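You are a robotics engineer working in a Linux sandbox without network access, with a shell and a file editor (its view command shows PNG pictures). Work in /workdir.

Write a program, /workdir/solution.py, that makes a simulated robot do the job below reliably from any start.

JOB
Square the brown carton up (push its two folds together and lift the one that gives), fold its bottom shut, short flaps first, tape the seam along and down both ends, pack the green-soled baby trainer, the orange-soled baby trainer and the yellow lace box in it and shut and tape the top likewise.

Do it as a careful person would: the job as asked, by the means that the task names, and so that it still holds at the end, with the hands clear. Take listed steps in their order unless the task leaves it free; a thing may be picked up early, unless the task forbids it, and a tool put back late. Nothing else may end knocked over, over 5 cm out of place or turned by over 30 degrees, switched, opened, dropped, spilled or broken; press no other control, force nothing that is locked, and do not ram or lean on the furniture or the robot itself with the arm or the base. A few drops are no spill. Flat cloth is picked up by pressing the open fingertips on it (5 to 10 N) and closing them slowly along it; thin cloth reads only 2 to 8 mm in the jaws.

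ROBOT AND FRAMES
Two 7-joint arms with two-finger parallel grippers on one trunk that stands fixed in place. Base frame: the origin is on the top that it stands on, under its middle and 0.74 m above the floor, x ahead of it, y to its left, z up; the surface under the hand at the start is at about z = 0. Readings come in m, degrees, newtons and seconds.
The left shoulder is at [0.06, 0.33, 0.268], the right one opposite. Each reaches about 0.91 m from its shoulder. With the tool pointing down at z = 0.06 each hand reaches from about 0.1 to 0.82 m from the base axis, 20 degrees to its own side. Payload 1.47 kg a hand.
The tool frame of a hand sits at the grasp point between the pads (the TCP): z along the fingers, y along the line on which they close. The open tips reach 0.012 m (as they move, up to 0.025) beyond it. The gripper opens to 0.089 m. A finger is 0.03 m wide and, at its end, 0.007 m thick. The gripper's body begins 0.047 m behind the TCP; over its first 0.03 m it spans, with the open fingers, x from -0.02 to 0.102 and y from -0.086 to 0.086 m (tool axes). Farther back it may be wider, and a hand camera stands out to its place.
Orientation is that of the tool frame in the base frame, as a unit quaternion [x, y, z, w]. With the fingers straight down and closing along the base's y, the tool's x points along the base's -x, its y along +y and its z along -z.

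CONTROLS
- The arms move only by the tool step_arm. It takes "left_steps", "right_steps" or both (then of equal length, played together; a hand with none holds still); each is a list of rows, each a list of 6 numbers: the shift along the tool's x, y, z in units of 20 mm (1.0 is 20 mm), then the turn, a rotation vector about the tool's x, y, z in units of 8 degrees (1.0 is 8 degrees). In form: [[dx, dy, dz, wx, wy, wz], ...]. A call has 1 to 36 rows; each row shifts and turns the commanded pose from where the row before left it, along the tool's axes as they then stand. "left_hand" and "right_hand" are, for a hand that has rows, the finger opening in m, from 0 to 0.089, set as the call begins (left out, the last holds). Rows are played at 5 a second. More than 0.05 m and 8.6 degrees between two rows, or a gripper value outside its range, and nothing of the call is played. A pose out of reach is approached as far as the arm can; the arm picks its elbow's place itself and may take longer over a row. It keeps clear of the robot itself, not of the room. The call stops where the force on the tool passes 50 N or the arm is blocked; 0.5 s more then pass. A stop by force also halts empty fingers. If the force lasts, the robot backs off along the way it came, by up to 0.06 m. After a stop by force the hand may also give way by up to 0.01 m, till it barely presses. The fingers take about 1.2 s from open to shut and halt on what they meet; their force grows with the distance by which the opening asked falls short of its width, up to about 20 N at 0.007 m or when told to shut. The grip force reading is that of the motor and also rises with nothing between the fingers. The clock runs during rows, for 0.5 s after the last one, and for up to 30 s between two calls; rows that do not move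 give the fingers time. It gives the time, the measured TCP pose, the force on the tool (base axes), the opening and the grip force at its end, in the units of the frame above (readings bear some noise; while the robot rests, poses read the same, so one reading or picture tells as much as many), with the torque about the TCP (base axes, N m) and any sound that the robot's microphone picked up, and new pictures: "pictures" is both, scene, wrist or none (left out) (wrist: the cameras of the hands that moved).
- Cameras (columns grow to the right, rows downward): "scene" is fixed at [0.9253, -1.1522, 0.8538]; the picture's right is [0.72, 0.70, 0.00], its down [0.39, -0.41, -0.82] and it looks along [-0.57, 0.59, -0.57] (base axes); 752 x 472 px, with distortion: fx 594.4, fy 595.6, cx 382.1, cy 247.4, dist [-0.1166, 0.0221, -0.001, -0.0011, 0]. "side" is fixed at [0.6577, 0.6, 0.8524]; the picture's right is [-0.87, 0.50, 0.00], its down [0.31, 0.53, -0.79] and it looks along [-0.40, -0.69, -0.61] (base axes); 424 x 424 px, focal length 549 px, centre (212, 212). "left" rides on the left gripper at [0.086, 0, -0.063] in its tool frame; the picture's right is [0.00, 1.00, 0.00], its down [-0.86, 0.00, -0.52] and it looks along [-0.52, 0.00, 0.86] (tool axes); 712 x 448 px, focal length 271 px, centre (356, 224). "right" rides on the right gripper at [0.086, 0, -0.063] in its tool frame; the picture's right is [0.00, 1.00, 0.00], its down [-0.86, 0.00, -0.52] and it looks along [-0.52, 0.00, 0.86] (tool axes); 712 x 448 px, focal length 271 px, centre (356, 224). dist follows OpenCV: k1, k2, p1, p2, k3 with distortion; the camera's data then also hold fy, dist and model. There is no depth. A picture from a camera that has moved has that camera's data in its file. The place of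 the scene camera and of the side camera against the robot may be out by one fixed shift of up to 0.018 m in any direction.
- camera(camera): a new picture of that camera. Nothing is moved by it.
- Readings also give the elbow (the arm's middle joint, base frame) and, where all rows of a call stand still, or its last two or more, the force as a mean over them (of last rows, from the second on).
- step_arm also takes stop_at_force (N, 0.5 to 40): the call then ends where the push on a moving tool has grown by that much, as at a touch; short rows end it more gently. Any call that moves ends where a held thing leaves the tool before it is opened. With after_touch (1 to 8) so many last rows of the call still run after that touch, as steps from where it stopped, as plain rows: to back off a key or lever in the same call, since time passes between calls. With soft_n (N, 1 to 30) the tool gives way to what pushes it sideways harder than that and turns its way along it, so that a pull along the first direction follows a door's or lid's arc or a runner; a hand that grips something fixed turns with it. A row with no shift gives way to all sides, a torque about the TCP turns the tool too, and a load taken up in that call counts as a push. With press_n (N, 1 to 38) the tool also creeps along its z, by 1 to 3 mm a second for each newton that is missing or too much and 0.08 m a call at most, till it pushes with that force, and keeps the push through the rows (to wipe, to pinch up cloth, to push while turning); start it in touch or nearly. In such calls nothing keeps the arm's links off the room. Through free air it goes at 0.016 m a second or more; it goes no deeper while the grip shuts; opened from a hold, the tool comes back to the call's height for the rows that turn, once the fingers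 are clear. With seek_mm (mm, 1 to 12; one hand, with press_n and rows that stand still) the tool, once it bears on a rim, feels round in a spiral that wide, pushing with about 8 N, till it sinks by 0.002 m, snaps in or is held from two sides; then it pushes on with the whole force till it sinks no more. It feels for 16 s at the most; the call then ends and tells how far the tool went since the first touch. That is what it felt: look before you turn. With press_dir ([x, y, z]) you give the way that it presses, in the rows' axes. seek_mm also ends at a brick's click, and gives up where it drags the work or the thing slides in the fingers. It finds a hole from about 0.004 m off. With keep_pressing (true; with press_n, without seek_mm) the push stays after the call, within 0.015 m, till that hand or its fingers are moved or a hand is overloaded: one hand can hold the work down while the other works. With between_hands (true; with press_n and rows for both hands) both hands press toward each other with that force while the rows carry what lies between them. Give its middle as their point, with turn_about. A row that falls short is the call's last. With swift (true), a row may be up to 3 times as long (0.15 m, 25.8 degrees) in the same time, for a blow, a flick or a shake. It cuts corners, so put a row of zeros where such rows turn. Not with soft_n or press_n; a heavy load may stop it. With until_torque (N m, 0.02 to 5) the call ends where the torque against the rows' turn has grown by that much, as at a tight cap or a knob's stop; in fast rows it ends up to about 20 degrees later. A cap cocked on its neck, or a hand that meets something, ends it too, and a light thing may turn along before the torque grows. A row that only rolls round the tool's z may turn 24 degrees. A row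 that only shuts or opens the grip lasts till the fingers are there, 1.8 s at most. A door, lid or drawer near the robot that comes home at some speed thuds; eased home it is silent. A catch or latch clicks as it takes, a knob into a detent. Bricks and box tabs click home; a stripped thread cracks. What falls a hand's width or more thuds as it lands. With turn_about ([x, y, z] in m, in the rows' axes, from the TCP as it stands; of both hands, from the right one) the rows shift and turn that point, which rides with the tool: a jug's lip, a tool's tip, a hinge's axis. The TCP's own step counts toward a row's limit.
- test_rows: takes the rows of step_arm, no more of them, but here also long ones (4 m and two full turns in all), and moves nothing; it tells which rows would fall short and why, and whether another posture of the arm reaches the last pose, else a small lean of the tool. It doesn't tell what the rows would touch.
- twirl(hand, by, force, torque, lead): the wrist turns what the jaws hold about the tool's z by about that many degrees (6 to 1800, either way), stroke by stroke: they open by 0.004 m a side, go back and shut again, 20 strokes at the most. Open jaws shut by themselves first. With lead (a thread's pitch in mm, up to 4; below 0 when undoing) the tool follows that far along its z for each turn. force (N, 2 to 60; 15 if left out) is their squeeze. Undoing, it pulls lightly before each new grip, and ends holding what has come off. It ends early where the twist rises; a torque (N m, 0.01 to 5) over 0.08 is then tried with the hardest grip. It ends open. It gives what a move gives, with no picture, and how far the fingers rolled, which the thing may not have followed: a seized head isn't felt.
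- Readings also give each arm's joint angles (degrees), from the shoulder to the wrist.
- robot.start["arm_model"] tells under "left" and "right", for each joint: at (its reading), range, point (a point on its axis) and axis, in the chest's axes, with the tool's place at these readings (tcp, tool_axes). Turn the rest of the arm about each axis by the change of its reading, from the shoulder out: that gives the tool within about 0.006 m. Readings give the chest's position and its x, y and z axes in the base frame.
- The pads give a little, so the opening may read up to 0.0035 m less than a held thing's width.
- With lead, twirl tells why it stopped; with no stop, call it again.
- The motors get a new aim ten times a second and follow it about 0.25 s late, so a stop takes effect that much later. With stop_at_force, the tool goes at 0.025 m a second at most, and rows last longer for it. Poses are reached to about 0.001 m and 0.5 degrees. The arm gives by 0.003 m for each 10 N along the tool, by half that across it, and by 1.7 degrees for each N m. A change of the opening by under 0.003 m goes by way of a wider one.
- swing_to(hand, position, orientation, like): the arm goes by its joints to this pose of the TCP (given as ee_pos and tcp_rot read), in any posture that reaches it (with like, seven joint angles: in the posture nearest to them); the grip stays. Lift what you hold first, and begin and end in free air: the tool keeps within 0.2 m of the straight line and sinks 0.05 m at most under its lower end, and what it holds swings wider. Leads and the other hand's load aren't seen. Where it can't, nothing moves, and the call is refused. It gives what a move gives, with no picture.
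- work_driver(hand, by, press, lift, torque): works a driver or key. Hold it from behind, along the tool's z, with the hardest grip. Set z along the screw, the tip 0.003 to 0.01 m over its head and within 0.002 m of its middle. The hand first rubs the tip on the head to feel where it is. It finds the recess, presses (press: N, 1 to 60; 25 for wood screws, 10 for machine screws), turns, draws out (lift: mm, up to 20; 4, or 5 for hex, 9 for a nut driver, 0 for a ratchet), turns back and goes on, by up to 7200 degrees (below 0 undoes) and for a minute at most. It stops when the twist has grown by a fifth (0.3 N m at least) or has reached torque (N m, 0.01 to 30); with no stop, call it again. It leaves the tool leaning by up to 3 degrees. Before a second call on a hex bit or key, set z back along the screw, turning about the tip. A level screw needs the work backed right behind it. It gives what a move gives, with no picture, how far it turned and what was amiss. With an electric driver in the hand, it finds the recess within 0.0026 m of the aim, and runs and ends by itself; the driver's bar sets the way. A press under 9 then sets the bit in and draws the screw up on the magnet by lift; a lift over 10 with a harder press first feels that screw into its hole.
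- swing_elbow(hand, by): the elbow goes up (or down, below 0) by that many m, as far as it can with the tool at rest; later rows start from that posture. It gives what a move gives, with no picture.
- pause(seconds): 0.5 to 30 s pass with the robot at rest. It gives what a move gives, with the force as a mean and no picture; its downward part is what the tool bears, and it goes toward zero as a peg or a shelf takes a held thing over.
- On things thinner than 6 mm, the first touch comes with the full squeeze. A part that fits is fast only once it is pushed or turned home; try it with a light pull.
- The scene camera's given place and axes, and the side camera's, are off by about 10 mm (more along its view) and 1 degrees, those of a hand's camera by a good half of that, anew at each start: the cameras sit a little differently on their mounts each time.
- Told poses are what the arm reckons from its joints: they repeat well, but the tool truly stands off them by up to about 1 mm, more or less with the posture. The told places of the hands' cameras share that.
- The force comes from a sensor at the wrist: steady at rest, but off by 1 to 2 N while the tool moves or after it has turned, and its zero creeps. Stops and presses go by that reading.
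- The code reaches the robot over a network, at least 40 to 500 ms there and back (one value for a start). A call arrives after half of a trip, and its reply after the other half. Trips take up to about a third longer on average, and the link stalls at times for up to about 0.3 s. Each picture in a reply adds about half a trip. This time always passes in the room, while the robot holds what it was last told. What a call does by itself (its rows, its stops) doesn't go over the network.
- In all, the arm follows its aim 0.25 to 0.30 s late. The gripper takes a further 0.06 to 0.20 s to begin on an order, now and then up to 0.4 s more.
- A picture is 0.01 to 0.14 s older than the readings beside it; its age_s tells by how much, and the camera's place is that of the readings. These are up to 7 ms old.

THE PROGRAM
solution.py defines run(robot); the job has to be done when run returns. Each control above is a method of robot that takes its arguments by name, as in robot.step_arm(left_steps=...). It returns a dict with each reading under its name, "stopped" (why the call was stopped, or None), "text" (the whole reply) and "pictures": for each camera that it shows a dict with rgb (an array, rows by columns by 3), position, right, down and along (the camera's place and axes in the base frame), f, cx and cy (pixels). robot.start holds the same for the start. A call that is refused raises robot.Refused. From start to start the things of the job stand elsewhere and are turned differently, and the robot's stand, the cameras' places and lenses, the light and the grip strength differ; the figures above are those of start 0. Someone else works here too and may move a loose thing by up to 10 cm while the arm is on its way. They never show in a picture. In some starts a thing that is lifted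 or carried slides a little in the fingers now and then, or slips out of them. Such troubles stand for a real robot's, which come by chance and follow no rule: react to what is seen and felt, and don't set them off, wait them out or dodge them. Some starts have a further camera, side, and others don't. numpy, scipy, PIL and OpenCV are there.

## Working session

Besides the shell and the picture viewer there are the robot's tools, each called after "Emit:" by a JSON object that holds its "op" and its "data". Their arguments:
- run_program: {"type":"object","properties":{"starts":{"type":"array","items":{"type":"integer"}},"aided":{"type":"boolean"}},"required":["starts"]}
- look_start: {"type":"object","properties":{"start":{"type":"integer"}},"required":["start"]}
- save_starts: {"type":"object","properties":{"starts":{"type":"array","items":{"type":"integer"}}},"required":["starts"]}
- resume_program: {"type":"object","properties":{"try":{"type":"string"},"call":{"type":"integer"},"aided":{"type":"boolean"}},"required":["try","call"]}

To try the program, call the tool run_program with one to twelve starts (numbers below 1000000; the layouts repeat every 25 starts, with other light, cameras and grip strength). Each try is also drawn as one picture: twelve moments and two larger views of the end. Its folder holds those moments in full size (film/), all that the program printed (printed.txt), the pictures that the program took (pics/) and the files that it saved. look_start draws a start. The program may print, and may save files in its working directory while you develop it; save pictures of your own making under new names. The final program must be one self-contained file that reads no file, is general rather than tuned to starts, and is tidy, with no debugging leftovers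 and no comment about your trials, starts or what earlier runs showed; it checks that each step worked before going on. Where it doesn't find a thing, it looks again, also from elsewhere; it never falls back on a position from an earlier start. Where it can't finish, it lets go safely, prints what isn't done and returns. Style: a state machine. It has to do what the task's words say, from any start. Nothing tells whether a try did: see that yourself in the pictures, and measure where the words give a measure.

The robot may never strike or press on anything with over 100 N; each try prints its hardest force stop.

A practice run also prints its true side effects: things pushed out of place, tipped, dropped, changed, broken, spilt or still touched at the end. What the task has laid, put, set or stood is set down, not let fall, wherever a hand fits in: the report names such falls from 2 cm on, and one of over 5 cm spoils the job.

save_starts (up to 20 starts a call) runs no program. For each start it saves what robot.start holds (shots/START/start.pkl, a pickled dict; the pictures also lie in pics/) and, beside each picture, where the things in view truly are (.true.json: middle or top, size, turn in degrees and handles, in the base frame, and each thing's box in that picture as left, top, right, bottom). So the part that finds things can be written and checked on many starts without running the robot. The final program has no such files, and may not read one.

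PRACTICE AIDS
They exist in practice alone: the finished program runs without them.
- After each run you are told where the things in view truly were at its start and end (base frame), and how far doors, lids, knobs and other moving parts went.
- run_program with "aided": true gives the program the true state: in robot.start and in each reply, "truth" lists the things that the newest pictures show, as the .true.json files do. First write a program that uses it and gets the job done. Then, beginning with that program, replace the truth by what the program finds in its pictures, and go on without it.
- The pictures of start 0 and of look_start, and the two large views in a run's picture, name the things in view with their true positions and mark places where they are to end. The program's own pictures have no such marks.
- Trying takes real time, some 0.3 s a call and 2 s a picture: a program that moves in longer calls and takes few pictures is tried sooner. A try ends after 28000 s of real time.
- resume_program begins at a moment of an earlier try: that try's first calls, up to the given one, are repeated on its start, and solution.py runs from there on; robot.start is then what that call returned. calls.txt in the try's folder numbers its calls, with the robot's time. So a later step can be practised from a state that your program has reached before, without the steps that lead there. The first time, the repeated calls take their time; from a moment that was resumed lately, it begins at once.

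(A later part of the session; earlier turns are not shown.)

Emit:
{"op": "run_program", "data": {"starts": [0,17,3,6,9,16,22], "aided": true}}

```text
start 0: the program ran to its end; ended at 782 s after 433 calls; force stops 0; side effects: none; picture: runs/071_start0/film.png
truly, at the start (base frame, m): brown carton middle [0.218, -0.284, 0.002], turned 102.0 degrees; green-soled baby trainer middle [-0.01, -0.635, 0.029], turned 52.0 degrees; brown carton inside top [0.256, -0.275, 0.079], turned 102.0 degrees; orange-soled baby trainer middle [0.208, -0.503, 0.029], turned -66.0 degrees; yellow lace box middle [0.25, -0.601, 0.013], turned -8.0 degrees; brown carton back bottom flap middle [0.268, -0.119, 0.011], turned to 0.0 degrees (shut 90.0, open 0.0); brown carton right bottom flap middle [0.256, -0.086, 0.004], turned to -0.0 degrees (shut 90.0, open 0.0); brown carton back wall middle [0.186, -0.137, 0.011], turned to 178.0 degrees (shut 90.0, open 0.0); brown carton right wall middle [0.178, -0.103, 0.004], turned to 2.0 degrees (shut 90.0, open 0.0); brown carton front bottom flap middle [0.3, -0.266, 0.002], turned to 0.0 degrees (shut 90.0, open 0.0); brown carton left bottom flap middle [0.303, -0.301, 0.008], turned to 0.0 degrees (shut 90.0, open 0.0); notebook middle [-0.201, -0.695, 0.007], turned 170.0 degrees
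truly, at the end (base frame, m): brown carton middle [0.25, -0.004, 0.002], turned -106.0 degrees; green-soled baby trainer middle [0.044, -0.735, 0.029], turned 86.0 degrees; brown carton inside top [0.212, 0.007, 0.079], turned -106.0 degrees; orange-soled baby trainer middle [0.266, 0.282, 0.029], turned -90.0 degrees; yellow lace box middle [0.27, 0.37, 0.013], turned -180.0 degrees; brown carton back wall middle [0.209, -0.148, 0.011], turned to 178.0 degrees (shut 90.0, open 0.0); brown carton left wall middle [0.26, 0.03, 0.008], turned to 2.0 degrees (shut 90.0, open 0.0); brown carton back top flap middle [0.29, -0.171, 0.011], turned to 0.2 degrees (shut 90.0, open 0.0); brown carton back bottom flap middle [0.129, -0.125, 0.011], turned to 0.4 degrees (shut 90.0, open 0.0); brown carton right wall middle [0.2, -0.182, 0.004], turned to 2.0 degrees (shut 90.0, open 0.0); brown carton front top flap middle [0.331, -0.027, 0.002], turned to 0.0 degrees (shut 90.0, open 0.0); brown carton front bottom flap middle [0.17, 0.019, 0.002], turned to 0.1 degrees (shut 90.0, open 0.0); brown carton left top flap middle [0.337, 0.008, 0.008], turned to 0.0 degrees (shut 90.0, open 0.0); brown carton left bottom flap middle [0.183, 0.052, 0.008], turned to 0.0 degrees (shut 90.0, open 0.0); brown carton right top flap middle [0.277, -0.204, 0.004], turned to -0.0 degrees (shut 90.0, open 0.0); brown carton right bottom flap middle [0.123, -0.16, 0.004], turned to -0.0 degrees (shut 90.0, open 0.0)
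truly, parts that move: brown carton back bottom flap turns from 90 (shut) to 0 (open) degrees: 0 at the start, 0 to 0.4 on the way, 0.4 at the end; brown carton right bottom flap turns from 90 (shut) to 0 (open) degrees: -0 at the start, -0 to -0 on the way, -0 at the end; brown carton back wall turns from 90 (shut) to 0 (open) degrees: 178 at the start, 178 to 178 on the way, 178 at the end; brown carton right wall turns from 90 (shut) to 0 (open) degrees: 2 at the start, 2 to 2 on the way, 2 at the end; brown carton front bottom flap turns from 90 (shut) to 0 (open) degrees: 0 at the start, 0 to 0.1 on the way, 0.1 at the end; brown carton left bottom flap turns from 90 (shut) to 0 (open) degrees: 0 at the start, 0 to 0 on the way, 0 at the end; brown carton left wall turns from 90 (shut) to 0 (open) degrees: 2 at the start, 2 to 2 on the way, 2 at the end; brown carton left top flap turns from 90 (shut) to 0 (open) degrees: 0 at the start, 0 to 0 on the way, 0 at the end
clear_bench: no hand gets at the orange-soled trainer
clear_bench: the right arm was stopped on its way
Not done: square the carton up, shut and tape its bottom, pack the lace box, pack the orange-soled trainer, pack the green-soled trainer, shut and tape its top

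start 17: the program ran to its end; ended at 976 s after 468 calls; force stops 0; side effects: none; picture: runs/071_start17/film.png
truly, at the start (base frame, m): brown carton middle [0.242, -0.302, 0.002], turned 89.0 degrees; green-soled baby trainer middle [0.102, -0.622, 0.029], turned 142.0 degrees; brown carton inside top [0.281, -0.303, 0.079], turned 89.0 degrees; orange-soled baby trainer middle [0.056, -0.485, 0.029], turned 88.0 degrees; yellow lace box middle [0.289, -0.59, 0.013], turned -23.0 degrees; brown carton back bottom flap middle [0.328, -0.153, 0.011], turned to 0.0 degrees (shut 90.0, open 0.0); brown carton back wall middle [0.244, -0.152, 0.011], turned to 178.0 degrees (shut 90.0, open 0.0); brown carton back top flap middle [0.16, -0.151, 0.011], turned to 0.0 degrees (shut 90.0, open 0.0); notebook middle [-0.201, -0.695, 0.007], turned 170.0 degrees; brown carton front bottom flap middle [0.325, -0.303, 0.002], turned to 0.0 degrees (shut 90.0, open 0.0); brown carton left bottom flap middle [0.321, -0.338, 0.008], turned to 0.0 degrees (shut 90.0, open 0.0)
truly, at the end (base frame, m): brown carton middle [0.213, -0.048, 0.002], turned -18.0 degrees; green-soled baby trainer middle [0.15, -0.723, 0.029], turned -67.0 degrees; brown carton inside top [0.201, -0.086, 0.079], turned -18.0 degrees; orange-soled baby trainer middle [0.269, 0.332, 0.029], turned -43.0 degrees; yellow lace box middle [0.299, 0.221, 0.013], turned 0.0 degrees; brown carton back wall middle [0.356, -0.093, 0.011], turned to 178.0 degrees (shut 90.0, open 0.0); brown carton back bottom flap middle [0.33, -0.173, 0.011], turned to 0.4 degrees (shut 90.0, open 0.0); brown carton left wall middle [0.179, -0.037, 0.008], turned to 2.0 degrees (shut 90.0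, open 0.0); brown carton back top flap middle [0.381, -0.013, 0.011], turned to 0.5 degrees (shut 90.0, open 0.0); brown carton front bottom flap middle [0.187, -0.128, 0.002], turned to 0.1 degrees (shut 90.0, open 0.0); brown carton front top flap middle [0.238, 0.032, 0.002], turned to 0.1 degrees (shut 90.0, open 0.0); brown carton left bottom flap middle [0.155, -0.114, 0.008], turned to 0.1 degrees (shut 90.0, open 0.0); brown carton right bottom flap middle [0.365, -0.18, 0.004], turned to -0.0 degrees (shut 90.0, open 0.0); brown carton left top flap middle [0.203, 0.039, 0.008], turned to 0.0 degrees (shut 90.0, open 0.0); red tape gun middle [0.14, -0.565, 0.029], turned 15.0 degrees
truly, parts that move: brown carton back bottom flap turns from 90 (shut) to 0 (open) degrees: 0 at the start, 0 to 0.4 on the way, 0.4 at the end; brown carton back wall turns from 90 (shut) to 0 (open) degrees: 178 at the start, 178 to 178 on the way, 178 at the end; brown carton back top flap turns from 90 (shut) to 0 (open) degrees: 0 at the start, 0 to 0.5 on the way, 0.5 at the end; brown carton front bottom flap turns from 90 (shut) to 0 (open) degrees: 0 at the start, 0 to 0.1 on the way, 0.1 at the end; brown carton left bottom flap turns from 90 (shut) to 0 (open) degrees: 0 at the start, 0 to 0.1 on the way, 0.1 at the end; brown carton left wall turns from 90 (shut) to 0 (open) degrees: 2 at the start, 2 to 2 on the way, 2 at the end; brown carton left top flap turns from 90 (shut) to 0 (open) degrees: 0 at the start, 0 to 0 on the way, 0 at the end; brown carton front top flap turns from 90 (shut) to 0 (open) degrees: 0 at the start, 0 to 0.1 on the way, 0.1 at the end
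clear_bench: the right arm was stopped on its way
place_sheet: the carton is not where it was
place_sheet: the carton is not where it was
square_up: the carton did not open
Not done: square the carton up, shut and tape its bottom, pack the lace box, pack the orange-soled trainer, pack the green-soled trainer, shut and tape its top

start 3: the program ran to its end; ended at 981 s after 545 calls; force stops 0; side effects: none; picture: runs/071_start3/film.png
truly, at the start (base frame, m): green-soled baby trainer middle [0.179, 0.233, 0.029], turned -94.0 degrees; brown carton inside top [0.086, -0.095, 0.079], turned -90.0 degrees; orange-soled baby trainer middle [0.146, 0.099, 0.029], turned -170.0 degrees; yellow lace box middle [0.022, 0.17, 0.013], turned 8.0 degrees; leaflet middle [0.485, -0.17, 0.133], turned -90.0 degrees; notebook middle [0.501, 0.295, 0.007], turned -10.0 degrees; brown carton front top flap middle [0.21, -0.095, 0.002], turned to 0.0 degrees (shut 90.0, open 0.0); brown carton left top flap middle [0.206, -0.06, 0.008], turned to 0.0 degrees (shut 90.0, open 0.0); brown carton back top flap middle [0.21, -0.245, 0.011], turned to 0.0 degrees (shut 90.0, open 0.0); brown carton right top flap middle [0.206, -0.28, 0.004], turned to -0.0 degrees (shut 90.0, open 0.0)
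truly, at the end (base frame, m): green-soled baby trainer middle [0.314, 0.37, 0.029], turned 105.0 degrees; brown carton inside top [0.086, -0.095, 0.079], turned -90.0 degrees; orange-soled baby trainer middle [0.29, 0.212, 0.029], turned -120.0 degrees; yellow lace box middle [0.352, 0.291, 0.013], turned 180.0 degrees; notebook middle [0.501, 0.295, 0.007], turned -10.0 degrees; brown carton left top flap middle [0.206, -0.06, 0.008], turned to 0.0 degrees (shut 90.0, open 0.0); brown carton front top flap middle [0.21, -0.095, 0.002], turned to 0.0 degrees (shut 90.0, open 0.0); brown carton left wall middle [0.126, -0.06, 0.008], turned to 2.0 degrees (shut 90.0, open 0.0)
truly, parts that move: brown carton front top flap turns from 90 (shut) to 0 (open) degrees: 0 at the start, 0 to 0 on the way, 0 at the end; brown carton left top flap turns from 90 (shut) to 0 (open) degrees: 0 at the start, 0 to 0 on the way, 0 at the end; brown carton back top flap turns from 90 (shut) to 0 (open) degrees: 0 at the start, 0 to 0 on the way, 0 at the end; brown carton right top flap turns from 90 (shut) to 0 (open) degrees: -0 at the start, -0 to -0 on the way, -0 at the end; brown carton right wall turns from 90 (shut) to 0 (open) degrees: 2 at the start, 2 to 2 on the way, 2 at the end; brown carton back wall turns from 90 (shut) to 0 (open) degrees: 178 at the start, 178 to 178 on the way, 178 at the end; brown carton back bottom flap turns from 90 (shut) to 0 (open) degrees: 0 at the start, 0 to 0 on the way, 0 at the end; brown carton left wall turns from 90 (shut) to 0 (open) degrees: 2 at the start, 2 to 2 on the way, 2 at the end
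clear_bench: a move of the right hand was cut short
put_upright: a move of the right hand was cut short

start 6: the program ran to its end; ended at 1202 s after 671 calls; force stops 0; side effects: pk shoe orange on the floor; pk shoe orange was dropped, not set down; picture: runs/071_start6/film.png
truly, at the start (base frame, m): green-soled baby trainer middle [0.171, 0.301, 0.029], turned 4.0 degrees; brown carton inside top [0.107, -0.088, 0.079], turned -72.0 degrees; orange-soled baby trainer middle [0.182, 0.148, 0.029], turned -120.0 degrees; yellow lace box middle [0.037, 0.223, 0.013], turned -134.0 degrees; leaflet middle [0.419, -0.164, 0.133], turned -81.0 degrees; notebook middle [0.501, 0.295, 0.007], turned -10.0 degrees; brown carton front top flap middle [0.225, -0.051, 0.002], turned to 0.0 degrees (shut 90.0, open 0.0); brown carton left top flap middle [0.21, -0.019, 0.008], turned to 0.0 degrees (shut 90.0, open 0.0); brown carton back top flap middle [0.27, -0.194, 0.011], turned to 0.0 degrees (shut 90.0, open 0.0); brown carton right top flap middle [0.277, -0.229, 0.004], turned to -0.0 degrees (shut 90.0, open 0.0)
truly, at the end (base frame, m): brown carton middle [0.144, -0.074, 0.002], turned -72.0 degrees; green-soled baby trainer middle [0.304, 0.059, 0.02], turned -128.0 degrees; brown carton inside top [0.107, -0.086, 0.079], turned -72.0 degrees; orange-soled baby trainer middle [0.306, 0.425, -0.721], turned 128.0 degrees; yellow lace box middle [0.43, 0.15, 0.013], turned -180.0 degrees; brown carton back bottom flap middle [0.111, -0.242, 0.011], turned to 0.1 degrees (shut 90.0, open 0.0); brown carton back wall middle [0.19, -0.216, 0.011], turned to 178.0 degrees (shut 90.0, open 0.0); brown carton front bottom flap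 middle [0.065, -0.099, 0.002], turned to -0.0 degrees (shut 90.0, open 0.0); brown carton left bottom flap middle [0.058, -0.065, 0.008], turned to 0.4 degrees (shut 90.0, open 0.0); brown carton left wall middle [0.134, -0.04, 0.008], turned to 2.0 degrees (shut 90.0, open 0.0); brown carton right bottom flap middle [0.125, -0.274, 0.004], turned to 0.1 degrees (shut 90.0, open 0.0); brown carton right wall middle [0.201, -0.25, 0.004], turned to 2.0 degrees (shut 90.0, open 0.0); brown carton back top flap middle [0.27, -0.191, 0.011], turned to 0.4 degrees (shut 90.0, open 0.0); brown carton front top flap middle [0.224, -0.048, 0.002], turned to 0.0 degrees (shut 90.0, open 0.0); brown carton left top flap middle [0.21, -0.016, 0.008], turned to 0.3 degrees (shut 90.0, open 0.0); notebook middle [0.501, 0.295, 0.007], turned -10.0 degrees
truly, parts that move: brown carton front top flap turns from 90 (shut) to 0 (open) degrees: 0 at the start, 0 to 0 on the way, 0 at the end; brown carton left top flap turns from 90 (shut) to 0 (open) degrees: 0 at the start, 0 to 0.3 on the way, 0.3 at the end; brown carton back top flap turns from 90 (shut) to 0 (open) degrees: 0 at the start, 0 to 0.4 on the way, 0.4 at the end; brown carton right top flap turns from 90 (shut) to 0 (open) degrees: -0 at the start, -0 to 0.1 on the way, 0 at the end; brown carton right wall turns from 90 (shut) to 0 (open) degrees: 2 at the start, 2 to 2 on the way, 2 at the end; brown carton back wall turns from 90 (shut) to 0 (open) degrees: 178 at the start, 178 to 178 on the way, 178 at the end; brown carton right bottom flap turns from 90 (shut) to 0 (open) degrees: -0 at the start, -0 to 0.1 on the way, 0.1 at the end; brown carton back bottom flap turns from 90 (shut) to 0 (open) degrees: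 0 at the start, 0 to 0.1 on the way, 0.1 at the end
survey: the orange-soled trainer is nowhere to be seen
survey: the orange-soled trainer is nowhere to be seen
survey: the orange-soled trainer is nowhere to be seen
survey: the orange-soled trainer is nowhere to be seen
Not done: square the carton up, shut and tape its bottom, pack the lace box, pack the orange-soled trainer, pack the green-soled trainer, shut and tape its top
put_upright: no hand gets at the green-soled trainer
survey: the orange-soled trainer is nowhere to be seen
survey: the orange-soled trainer is nowhere to be seen
survey: the orange-soled trainer is nowhere to be seen
survey: the orange-soled trainer is nowhere to be seen
Not done: square the carton up, shut and tape its bottom, pack the lace box, pack the orange-soled trainer, pack the green-soled trainer, shut and tape its top

start 9: the program ran to its end; ended at 1152 s after 560 calls; force stops 0; side effects: none; picture: runs/071_start9/film.png
truly, at the start (base frame, m): brown carton middle [0.239, -0.058, 0.002], turned -88.0 degrees; green-soled baby trainer middle [0.224, 0.294, 0.029], turned -66.0 degrees; brown carton inside top [0.199, -0.059, 0.079], turned -88.0 degrees; orange-soled baby trainer middle [0.247, 0.154, 0.029], turned 67.0 degrees; yellow lace box middle [0.06, 0.138, 0.013], turned -124.0 degrees; leaflet middle [0.474, -0.144, 0.133], turned -93.0 degrees; notebook middle [0.501, 0.295, 0.007], turned -10.0 degrees; brown carton back top flap middle [0.327, -0.206, 0.011], turned to 0.0 degrees (shut 90.0, open 0.0); brown carton front top flap middle [0.322, -0.056, 0.002], turned to 0.0 degrees (shut 90.0, open 0.0); brown carton left top flap middle [0.318, -0.021, 0.008], turned to 0.0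 degrees (shut 90.0, open 0.0); brown carton right top flap middle [0.324, -0.241, 0.004], turned to -0.0 degrees (shut 90.0, open 0.0); brown carton back wall middle [0.243, -0.208, 0.011], turned to 178.0 degrees (shut 90.0, open 0.0); brown carton left wall middle [0.238, -0.023, 0.008], turned to 2.0 degrees (shut 90.0, open 0.0); brown carton right wall middle [0.244, -0.243, 0.004], turned to 2.0 degrees (shut 90.0, open 0.0); brown carton back bottom flap middle [0.159, -0.21, 0.011], turned to 0.0 degrees (shut 90.0, open 0.0); brown carton front bottom flap middle [0.155, -0.061, 0.002], turned to 0.0 degrees (shut 90.0, open 0.0)
truly, at the end (base frame, m): brown carton middle [0.249, -0.049, 0.002], turned -94.0 degrees; green-soled baby trainer middle [0.313, 0.369, 0.029], turned 106.0 degrees; brown carton inside top [0.21, -0.046, 0.079], turned -94.0 degrees; orange-soled baby trainer middle [0.308, 0.28, 0.029], turned -76.0 degrees; yellow lace box middle [0.33, 0.2, 0.013], turned 180.0 degrees; notebook middle [0.501, 0.295, 0.007], turned -10.0 degrees; brown carton left top flap middle [0.332, -0.02, 0.008], turned to 0.3 degrees (shut 90.0, open 0.0); brown carton left wall middle [0.252, -0.014, 0.008], turned to 2.0 degrees (shut 90.0, open 0.0); brown carton front top flap middle [0.333, -0.056, 0.002], turned to 0.1 degrees (shut 90.0, open 0.0); brown carton left bottom flap middle [0.172, -0.008, 0.008], turned to 0.2 degrees (shut 90.0, open 0.0); brown carton front bottom flap middle [0.166, -0.043, 0.002], turned to 0.1 degrees (shut 90.0, open 0.0); leaflet middle [0.482, -0.137, 0.133], turned -92.0 degrees; brown carton back top flap middle [0.321, -0.205, 0.011], turned to 0.3 degrees (shut 90.0, open 0.0); brown carton back wall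 middle [0.238, -0.199, 0.011], turned to 178.0 degrees (shut 90.0, open 0.0); brown carton back bottom flap middle [0.154, -0.192, 0.011], turned to 0.1 degrees (shut 90.0, open 0.0)
truly, parts that move: brown carton back top flap turns from 90 (shut) to 0 (open) degrees: 0 at the start, 0 to 0.3 on the way, 0.3 at the end; brown carton front top flap turns from 90 (shut) to 0 (open) degrees: 0 at the start, 0 to 0.1 on the way, 0.1 at the end; brown carton left top flap turns from 90 (shut) to 0 (open) degrees: 0 at the start, 0 to 0.3 on the way, 0.3 at the end; brown carton right top flap turns from 90 (shut) to 0 (open) degrees: -0 at the start, -0 to 0.2 on the way, 0.1 at the end; brown carton back wall turns from 90 (shut) to 0 (open) degrees: 178 at the start, 178 to 178 on the way, 178 at the end; brown carton left wall turns from 90 (shut) to 0 (open) degrees: 2 at the start, 2 to 2 on the way, 2 at the end; brown carton right wall turns from 90 (shut) to 0 (open) degrees: 2 at the start, 2 to 2 on the way, 2 at the end; brown carton back bottom flap turns from 90 (shut) to 0 (open) degrees: 0 at the start, 0 to 0.1 on the way, 0.1 at the end
put_upright: a move of the right hand was cut short
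survey: the tape gun is nowhere to be seen
clear_bench: the orange-soled trainer is not where it was

start 16: the program ran to its end; ended at 1369 s after 598 calls; force stops 0; side effects: none; picture: runs/071_start16/film.png
truly, at the start (base frame, m): brown carton middle [0.126, -0.095, 0.002], turned -90.0 degrees; green-soled baby trainer middle [0.206, 0.308, 0.029], turned 2.0 degrees; brown carton inside top [0.086, -0.095, 0.079], turned -90.0 degrees; orange-soled baby trainer middle [0.206, 0.11, 0.029], turned -86.0 degrees; yellow lace box middle [-0.001, 0.17, 0.013], turned 175.0 degrees; notebook middle [0.501, 0.295, 0.007], turned -10.0 degrees; leaflet middle [0.485, -0.17, 0.133], turned -90.0 degrees; brown carton left top flap middle [0.206, -0.06, 0.008], turned to 0.0 degrees (shut 90.0, open 0.0); brown carton front top flap middle [0.21, -0.095, 0.002], turned to 0.0 degrees (shut 90.0, open 0.0); brown carton back top flap middle [0.21, -0.245, 0.011], turned to 0.0 degrees (shut 90.0, open 0.0); brown carton left wall middle [0.126, -0.06, 0.008], turned to 2.0 degrees (shut 90.0, open 0.0); brown carton back wall middle [0.126, -0.245, 0.011], turned to 178.0 degrees (shut 90.0, open 0.0)
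truly, at the end (base frame, m): brown carton middle [0.126, -0.095, 0.002], turned -90.0 degrees; green-soled baby trainer middle [0.342, 0.368, 0.029], turned 91.0 degrees; brown carton inside top [0.086, -0.095, 0.079], turned -90.0 degrees; orange-soled baby trainer middle [0.31, 0.282, 0.029], turned -88.0 degrees; yellow lace box middle [-0.01, 0.099, 0.013], turned -179.0 degrees; brown carton left top flap middle [0.206, -0.06, 0.008], turned to 0.0 degrees (shut 90.0, open 0.0); brown carton left wall middle [0.126, -0.06, 0.008], turned to 2.0 degrees (shut 90.0, open 0.0); brown carton front top flap middle [0.21, -0.095, 0.002], turned to 0.0 degrees (shut 90.0, open 0.0); brown carton left bottom flap middle [0.046, -0.06, 0.008], turned to 0.0 degrees (shut 90.0, open 0.0); brown carton front bottom flap middle [0.042, -0.095, 0.002], turned to 0.0 degrees (shut 90.0, open 0.0); brown carton back top flap middle [0.21, -0.245, 0.011], turned to 0.0 degrees (shut 90.0, open 0.0); notebook middle [0.501, 0.295, 0.007], turned -10.0 degrees; leaflet middle [0.488, -0.169, 0.133], turned -89.0 degrees; brown carton back wall middle [0.126, -0.245, 0.011], turned to 178.0 degrees (shut 90.0, open 0.0); red tape gun middle [0.161, -0.527, 0.029], turned 10.0 degrees; brown carton back bottom flap middle [0.042, -0.245, 0.011], turned to 0.0 degrees (shut 90.0, open 0.0)
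truly, parts that move: brown carton left top flap turns from 90 (shut) to 0 (open) degrees: 0 at the start, 0 to 0 on the way, 0 at the end; brown carton front top flap turns from 90 (shut) to 0 (open) degrees: 0 at the start, 0 to 0 on the way, 0 at the end; brown carton back top flap turns from 90 (shut) to 0 (open) degrees: 0 at the start, 0 to 0 on the way, 0 at the end; brown carton left wall turns from 90 (shut) to 0 (open) degrees: 2 at the start, 2 to 2 on the way, 2 at the end; brown carton back wall turns from 90 (shut) to 0 (open) degrees: 178 at the start, 178 to 178 on the way, 178 at the end; brown carton left bottom flap turns from 90 (shut) to 0 (open) degrees: 0 at the start, 0 to 0 on the way, 0 at the end; brown carton front bottom flap turns from 90 (shut) to 0 (open) degrees: 0 at the start, 0 to 0 on the way, 0 at the end; brown carton back bottom flap turns from 90 (shut) to 0 (open) degrees: 0 at the start, 0 to 0 on the way, 0 at the end
clear_bench: a move of the right hand was cut short
clear_bench: the lace box is not where it was
clear_bench: the work is out of reach for the right arm
clear_bench: the work is out of reach for the right arm
Not done: square the carton up, shut and tape its bottom, pack the lace box, pack the orange-soled trainer, pack the green-soled trainer, shut and tape its top
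clear_bench: the work is out of reach for the right arm
clear_bench: the work is out of reach for the right arm
clear_bench: the work is out of reach for the right arm
clear_bench: the work is out of reach for the right arm
Not done: square the carton up, shut and tape its bottom, pack the lace box, pack the orange-soled trainer, pack the green-soled trainer, shut and tape its top

start 22: the program ran to its end; ended at 1027 s after 519 calls; force stops 0; side effects: none; picture: runs/071_start22/film.png
truly, at the start (base frame, m): brown carton middle [0.15, -0.134, 0.002], turned -94.0 degrees; green-soled baby trainer middle [0.168, 0.215, 0.029], turned -85.0 degrees; brown carton inside top [0.11, -0.131, 0.079], turned -94.0 degrees; orange-soled baby trainer middle [0.161, 0.111, 0.029], turned -85.0 degrees; yellow lace box middle [-0.003, 0.214, 0.013], turned -99.0 degrees; leaflet middle [0.499, -0.09, 0.133], turned -87.0 degrees; notebook middle [0.501, 0.295, 0.007], turned -10.0 degrees; brown carton left top flap middle [0.232, -0.104, 0.008], turned to 0.0 degrees (shut 90.0, open 0.0); brown carton front top flap middle [0.233, -0.14, 0.002], turned to 0.0 degrees (shut 90.0, open 0.0); brown carton back top flap middle [0.223, -0.289, 0.011], turned to 0.0 degrees (shut 90.0, open 0.0); brown carton left wall middle [0.152, -0.099, 0.008], turned to 2.0 degrees (shut 90.0, open 0.0); brown carton back wall middle [0.139, -0.283, 0.011], turned to 178.0 degrees (shut 90.0, open 0.0); brown carton left bottom flap middle [0.072, -0.093, 0.008], turned to 0.0 degrees (shut 90.0, open 0.0); brown carton front bottom flap middle [0.066, -0.128, 0.002], turned to 0.0 degrees (shut 90.0, open 0.0)
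truly, at the end (base frame, m): brown carton middle [0.15, -0.134, 0.002], turned -94.0 degrees; green-soled baby trainer middle [0.312, 0.369, 0.029], turned 105.0 degrees; brown carton inside top [0.11, -0.131, 0.079], turned -94.0 degrees; orange-soled baby trainer middle [0.311, 0.281, 0.029], turned -75.0 degrees; yellow lace box middle [0.329, 0.192, 0.013], turned 179.0 degrees; red tape gun middle [0.41, -0.545, 0.027], turned -108.0 degrees; pen pot middle [0.501, -0.635, 0.049], turned -90.0 degrees; brown carton right top flap middle [0.216, -0.324, 0.004], turned to -0.0 degrees (shut 90.0, open 0.0); brown carton back top flap middle [0.223, -0.289, 0.011], turned to 0.0 degrees (shut 90.0, open 0.0); leaflet middle [0.499, -0.09, 0.133], turned -87.0 degrees; brown carton back wall middle [0.139, -0.283, 0.011], turned to 178.0 degrees (shut 90.0, open 0.0); notebook middle [0.501, 0.295, 0.007], turned -10.0 degrees; brown carton front top flap middle [0.233, -0.14, 0.002], turned to 0.0 degrees (shut 90.0, open 0.0)
truly, parts that move: brown carton left top flap turns from 90 (shut) to 0 (open) degrees: 0 at the start, 0 to 0 on the way, 0 at the end; brown carton front top flap turns from 90 (shut) to 0 (open) degrees: 0 at the start, 0 to 0 on the way, 0 at the end; brown carton back top flap turns from 90 (shut) to 0 (open) degrees: 0 at the start, 0 to 0 on the way, 0 at the end; brown carton left wall turns from 90 (shut) to 0 (open) degrees: 2 at the start, 2 to 2 on the way, 2 at the end; brown carton back wall turns from 90 (shut) to 0 (open) degrees: 178 at the start, 178 to 178 on the way, 178 at the end; brown carton left bottom flap turns from 90 (shut) to 0 (open) degrees: 0 at the start, 0 to 0 on the way, 0 at the end; brown carton front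 bottom flap turns from 90 (shut) to 0 (open) degrees: 0 at the start, 0 to 0 on the way, 0 at the end; brown carton back bottom flap turns from 90 (shut) to 0 (open) degrees: 0 at the start, 0 to 0 on the way, 0 at the end
clear_bench: the orange-soled trainer is not where it was
put_upright: a move of the left hand was cut short
put_upright: a move of the left hand was cut short
put_upright: the work is out of reach for the left arm
put_upright: a move of the right hand was cut short
put_upright: a move of the right hand was cut short
put_upright: a move of the right hand was cut short
put_upright: a move of the right hand was cut short
Not done: square the carton up, shut and tape its bottom, pack the lace box, pack the orange-soled trainer, pack the green-soled trainer, shut and tape its top
```

```bash
cd /workdir && ./mk judge t && R=071 S="0 17" N=60 W=220 ./lg . | cut -c1-220
```

```text
# runs/071_start0
  335 st l 265,-88,24 F -1,2,4 w89 | 
  336 st l 285,-76,25 F -1,-1,4 w89 | 
  337 st l 285,-74,112 F -0,-0,0 w89 | 
== place_sheet t=619 call 337
    see carton flat 334,-57 -65 n1 q0.88 e 3,-1,-0  
  345 st l 266,-88,37 F 0,0,0 w89 | 
  346 st l 266,-88,25 F -0,-0,0 w89 |  touch
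  347 st l 266,-89,25 F -2,0,4 w89 | 
  348 st l 286,-76,25 F -1,-1,3 w89 | 
  349 st l 285,-74,112 F -0,0,-0 w89 | 
== place_sheet t=640 call 349
    see carton flat 334,-55 -64 n1 q0.88 e 2,-1,-0  
  357 st l 267,-87,36 F 0,-0,0 w89 | 
  358 st l 267,-88,25 F -0,1,1 w89 |  touch
  359 st l 267,-88,25 F -0,-1,4 w89 | 
  360 st l 232,-76,24 F 0,-2,4 w89 | 
  361 st l 232,-74,112 F -0,0,0 w89 | 
== place_sheet t=662 call 361
    see carton flat 280,-22 -34 n1 q0.91 e 1,-2,-0  
  369 st l 238,-83,36 F 0,0,-0 w89 | 
  370 st l 238,-83,25 F 0,-0,0 w89 |  touch
  371 st l 238,-84,24 F 0,2,5 w89 | 
  372 st l 232,-76,25 F 1,-1,4 w89 | 
  373 st l 232,-75,113 F 0,0,0 w89 | 
== place_sheet t=684 call 373
    see carton flat 267,-16 -27 n1 q0.90 e 1,-2,-0  
  381 st l 232,-83,37 F 0,-0,-0 w89 | 
  382 st l 232,-83,25 F -0,0,1 w89 |  touch
  383 st l 233,-83,24 F -2,1,4 w89 | 
  384 st l 233,-75,25 F 0,0,5 w89 | 
  385 st l 232,-74,113 F 0,0,0 w89 | 
== place_sheet t=705 call 385
    SEE carton flat 259,-18 -22 n1 q0.92 e 1,-6,0  
  393 st l 230,-87,36 F -0,0,-0 w89 | 
  394 st l 231,-88,25 F -0,0,1 w89 |  touch
  395 st l 231,-88,25 F 0,0,4 w89 | 
  396 st l 232,-76,25 F 0,-1,4 w89 | 
  397 st l 232,-74,112 F 0,0,-0 w89 | 
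== place_sheet t=724 call 397
    SEE carton flat 256,-17 -21 n1 q0.91 e 1,-6,0  
  405 st l 230,-87,37 F 0,0,0 w89 | 
  406 st l 230,-87,25 F -0,0,1 w89 |  touch
  407 st l 230,-87,25 F -2,1,4 w89 | 
  408 st l 232,-76,24 F -0,-1,4 w89 | 
  409 st l 232,-74,113 F -0,0,1 w89 | 
== place_sheet t=743 call 409
    SEE carton flat 254,-13 -18 n1 q0.92 e 0,-5,-0  
  417 st l 230,-84,37 F -0,-0,0 w89 | 
  418 st l 230,-84,25 F 0,0,1 w89 |  touch
  419 st l 231,-84,24 F 0,0,4 w89 | 
  420 st l 232,-76,25 F 0,-1,4 w89 | 
  421 st l 232,-75,113 F 0,-0,0 w89 | 
== place_sheet t=763 call 421
    SEE carton flat 251,-10 -17 n1 q0.91 e 1,-5,0  
  429 st l 230,-82,37 F 0,-0,-0 w89 | 
  430 st l 230,-82,25 F 0,0,1 w89 |  touch
  431 st l 230,-82,24 F 0,0,4 w89 | 
  432 st l 233,-76,25 F 0,-0,4 w89 | 
  433 st l 232,-74,112 F -0,-0,0 w89 | 
== give_up t=782 call 433
# runs/071_start17
    SEE carton flat 237,-129 0 n4 q0.58 e 8,-136,-91  
  380 st l 238,-203,36 F 1,-1,-0 w89 | 
  381 st l 238,-204,25 F -0,0,1 w89 |  touch
  382 st l 238,-204,25 F -0,-0,3 w89 | 
  383 st l 232,-75,25 F -0,-1,3 w89 | 
  384 st l 232,-73,113 F 0,0,-0 w89 | 
== place_sheet t=807 call 384
    SEE carton flat 232,1 1 n4 q0.50 e 10,-137,-90  
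== square_up t=812 call 388
  389 st l 255,99,369 F -0,0,0 w30 | 
    plan square_up 7.8 mut 134 | l 127,48,-103,147,-125,-62,-105 o/r 93,33 lim 20 | r 97,31,-100,151,-134,-61,140 o/r 96,55 lim 24
  396 st l 229,138,25 F -0,3,1 w30 | r 238,-231,24 F 1,0,-0 w89 | 
  397 st l 230,120,26 F -0,3,0 w30 | r 239,-210,23 F 1,0,0 w89 | 
  398 st l 230,115,25 F -1,3,0 w30 | r 238,-205,24 F 1,0,-0 w89 | 
  399 st l 230,110,26 F -1,3,-0 w30 | r 239,-200,24 F 1,-0,-0 w89 | 
  400 st l 230,104,26 F -0,3,-0 w30 | r 238,-195,25 F 1,-0,-0 w89 | 
  401 st l 231,100,26 F -0,3,0 w30 | r 238,-190,26 F 1,-0,0 w89 | 
  402 st l 230,95,26 F -0,3,-0 w30 | r 238,-184,29 F 1,-0,-0 w89 | 
  403 st l 230,90,25 F -0,4,2 w30 | r 238,-179,35 F 1,-0,0 w89 | 
  404 st l 230,85,26 F -0,3,0 w30 | r 238,-172,45 F 1,-0,0 w89 | 
  405 st l 231,53,29 F -0,3,0 w30 | r 235,-187,152 F 1,0,-0 w89 | 
  406 st l 232,50,30 F -0,3,0 w30 | r 235,-152,157 F 1,-0,-0 w89 | 
  407 st r 235,-152,151 F 1,-0,0 w89 | 
  408 st r 235,-152,150 F 1,-0,0 w89 | 
  409 st r 235,-152,148 F 1,-0,0 w89 | 
  410 st r 235,-152,147 F 1,-0,0 w89 | 
  411 st r 234,-152,145 F 1,-0,0 w89 | 
  412 st r 234,-152,144 F 1,-0,-0 w89 | 
  413 st r 235,-152,142 F 1,-0,0 w89 | 
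EXC ['square_up'] the carton did not open
== back_off t=864 call 413
  414 st l 230,95,162 F -0,-0,-0 w30 | r 235,-188,272 F -0,0,-0 w89 | 
== free_hands t=870 call 414
== weigh_up t=870 call 414
== survey t=870 call 414
    see carton flat 77,-69 77 n3 q0.80 e -0,2,-0  
    see tape g  142,-571 15 n1 q0.97 e 1,-6,-0  
    see lace b  300,219 -0 n1 q1.00 e 1,-2,-0  
    see orange  271,331 48 n1 q0.87 e 0,-2,1  
    see green-  151,-722 23 n1 q0.85 e 2,1,-0  
    see leaflet 6,-34,1
== clear_bench t=914 call 443
== lay_gun_ready t=914 call 443
== ease_leaflet_back t=914 call 443
== place_sheet t=914 call 443
  446 st l 255,99,369 F 0,-2,-0 w89 | 
    see carton flat 79,-71 77 n2 q0.80 e -2,-0,-0  
  452 st l 152,-87,36 F 0,-3,0 w89 | 
  453 st l 152,-88,25 F -0,0,2 w89 |  touch
  454 st l 152,-88,25 F 0,-0,4 w89 | 
  455 st l 286,-75,25 F -2,-0,4 w89 | 
  456 st l 286,-74,113 F -0,0,-0 w89 | 
== place_sheet t=950 call 456
    see carton flat 211,-59 77 n1 q0.88 e -2,-2,0  
  464 st l 284,-76,37 F -0,2,-0 w89 | 
  465 st l 284,-76,26 F 0,1,1 w89 |  touch
  466 st l 284,-77,25 F -1,1,4 w89 | 
  467 st l 286,-76,25 F -0,0,5 w89 | 
  468 st l 285,-74,112 F 0,1,0 w89 | 
== give_up t=976 call 468
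```

```bash
cd /workdir && cat lg && wc -l src/*
```

```text
#!/bin/bash
# logs: [R=run] [S="2 8"] [N=] [W=] ./lg [regex]   (default regex: oddities)
cd /workdir; n=${R:-$(ls runs | tail -1 | cut -c1-3)}
if [ -n "$S" ]; then ds=$(for s in $S; do ls -d runs/${n}_start$s; done); else ds=$(ls -d runs/${n}*); fi
for d in $ds; do echo "# $d"; grep -E "${1:-EXC|SEE|HELD|TEST|off |REF|reach|force|block|thud|left the}" $d/log.txt | cut -c1-${W:-190} | ${H:-tail} -${N:-30}; done
   129 src/a_geom.py
   476 src/b_arm.py
   159 src/c_things.py
   232 src/d1_sight.py
   207 src/d2_eyes.py
   921 src/e_job.py
  2124 total
```

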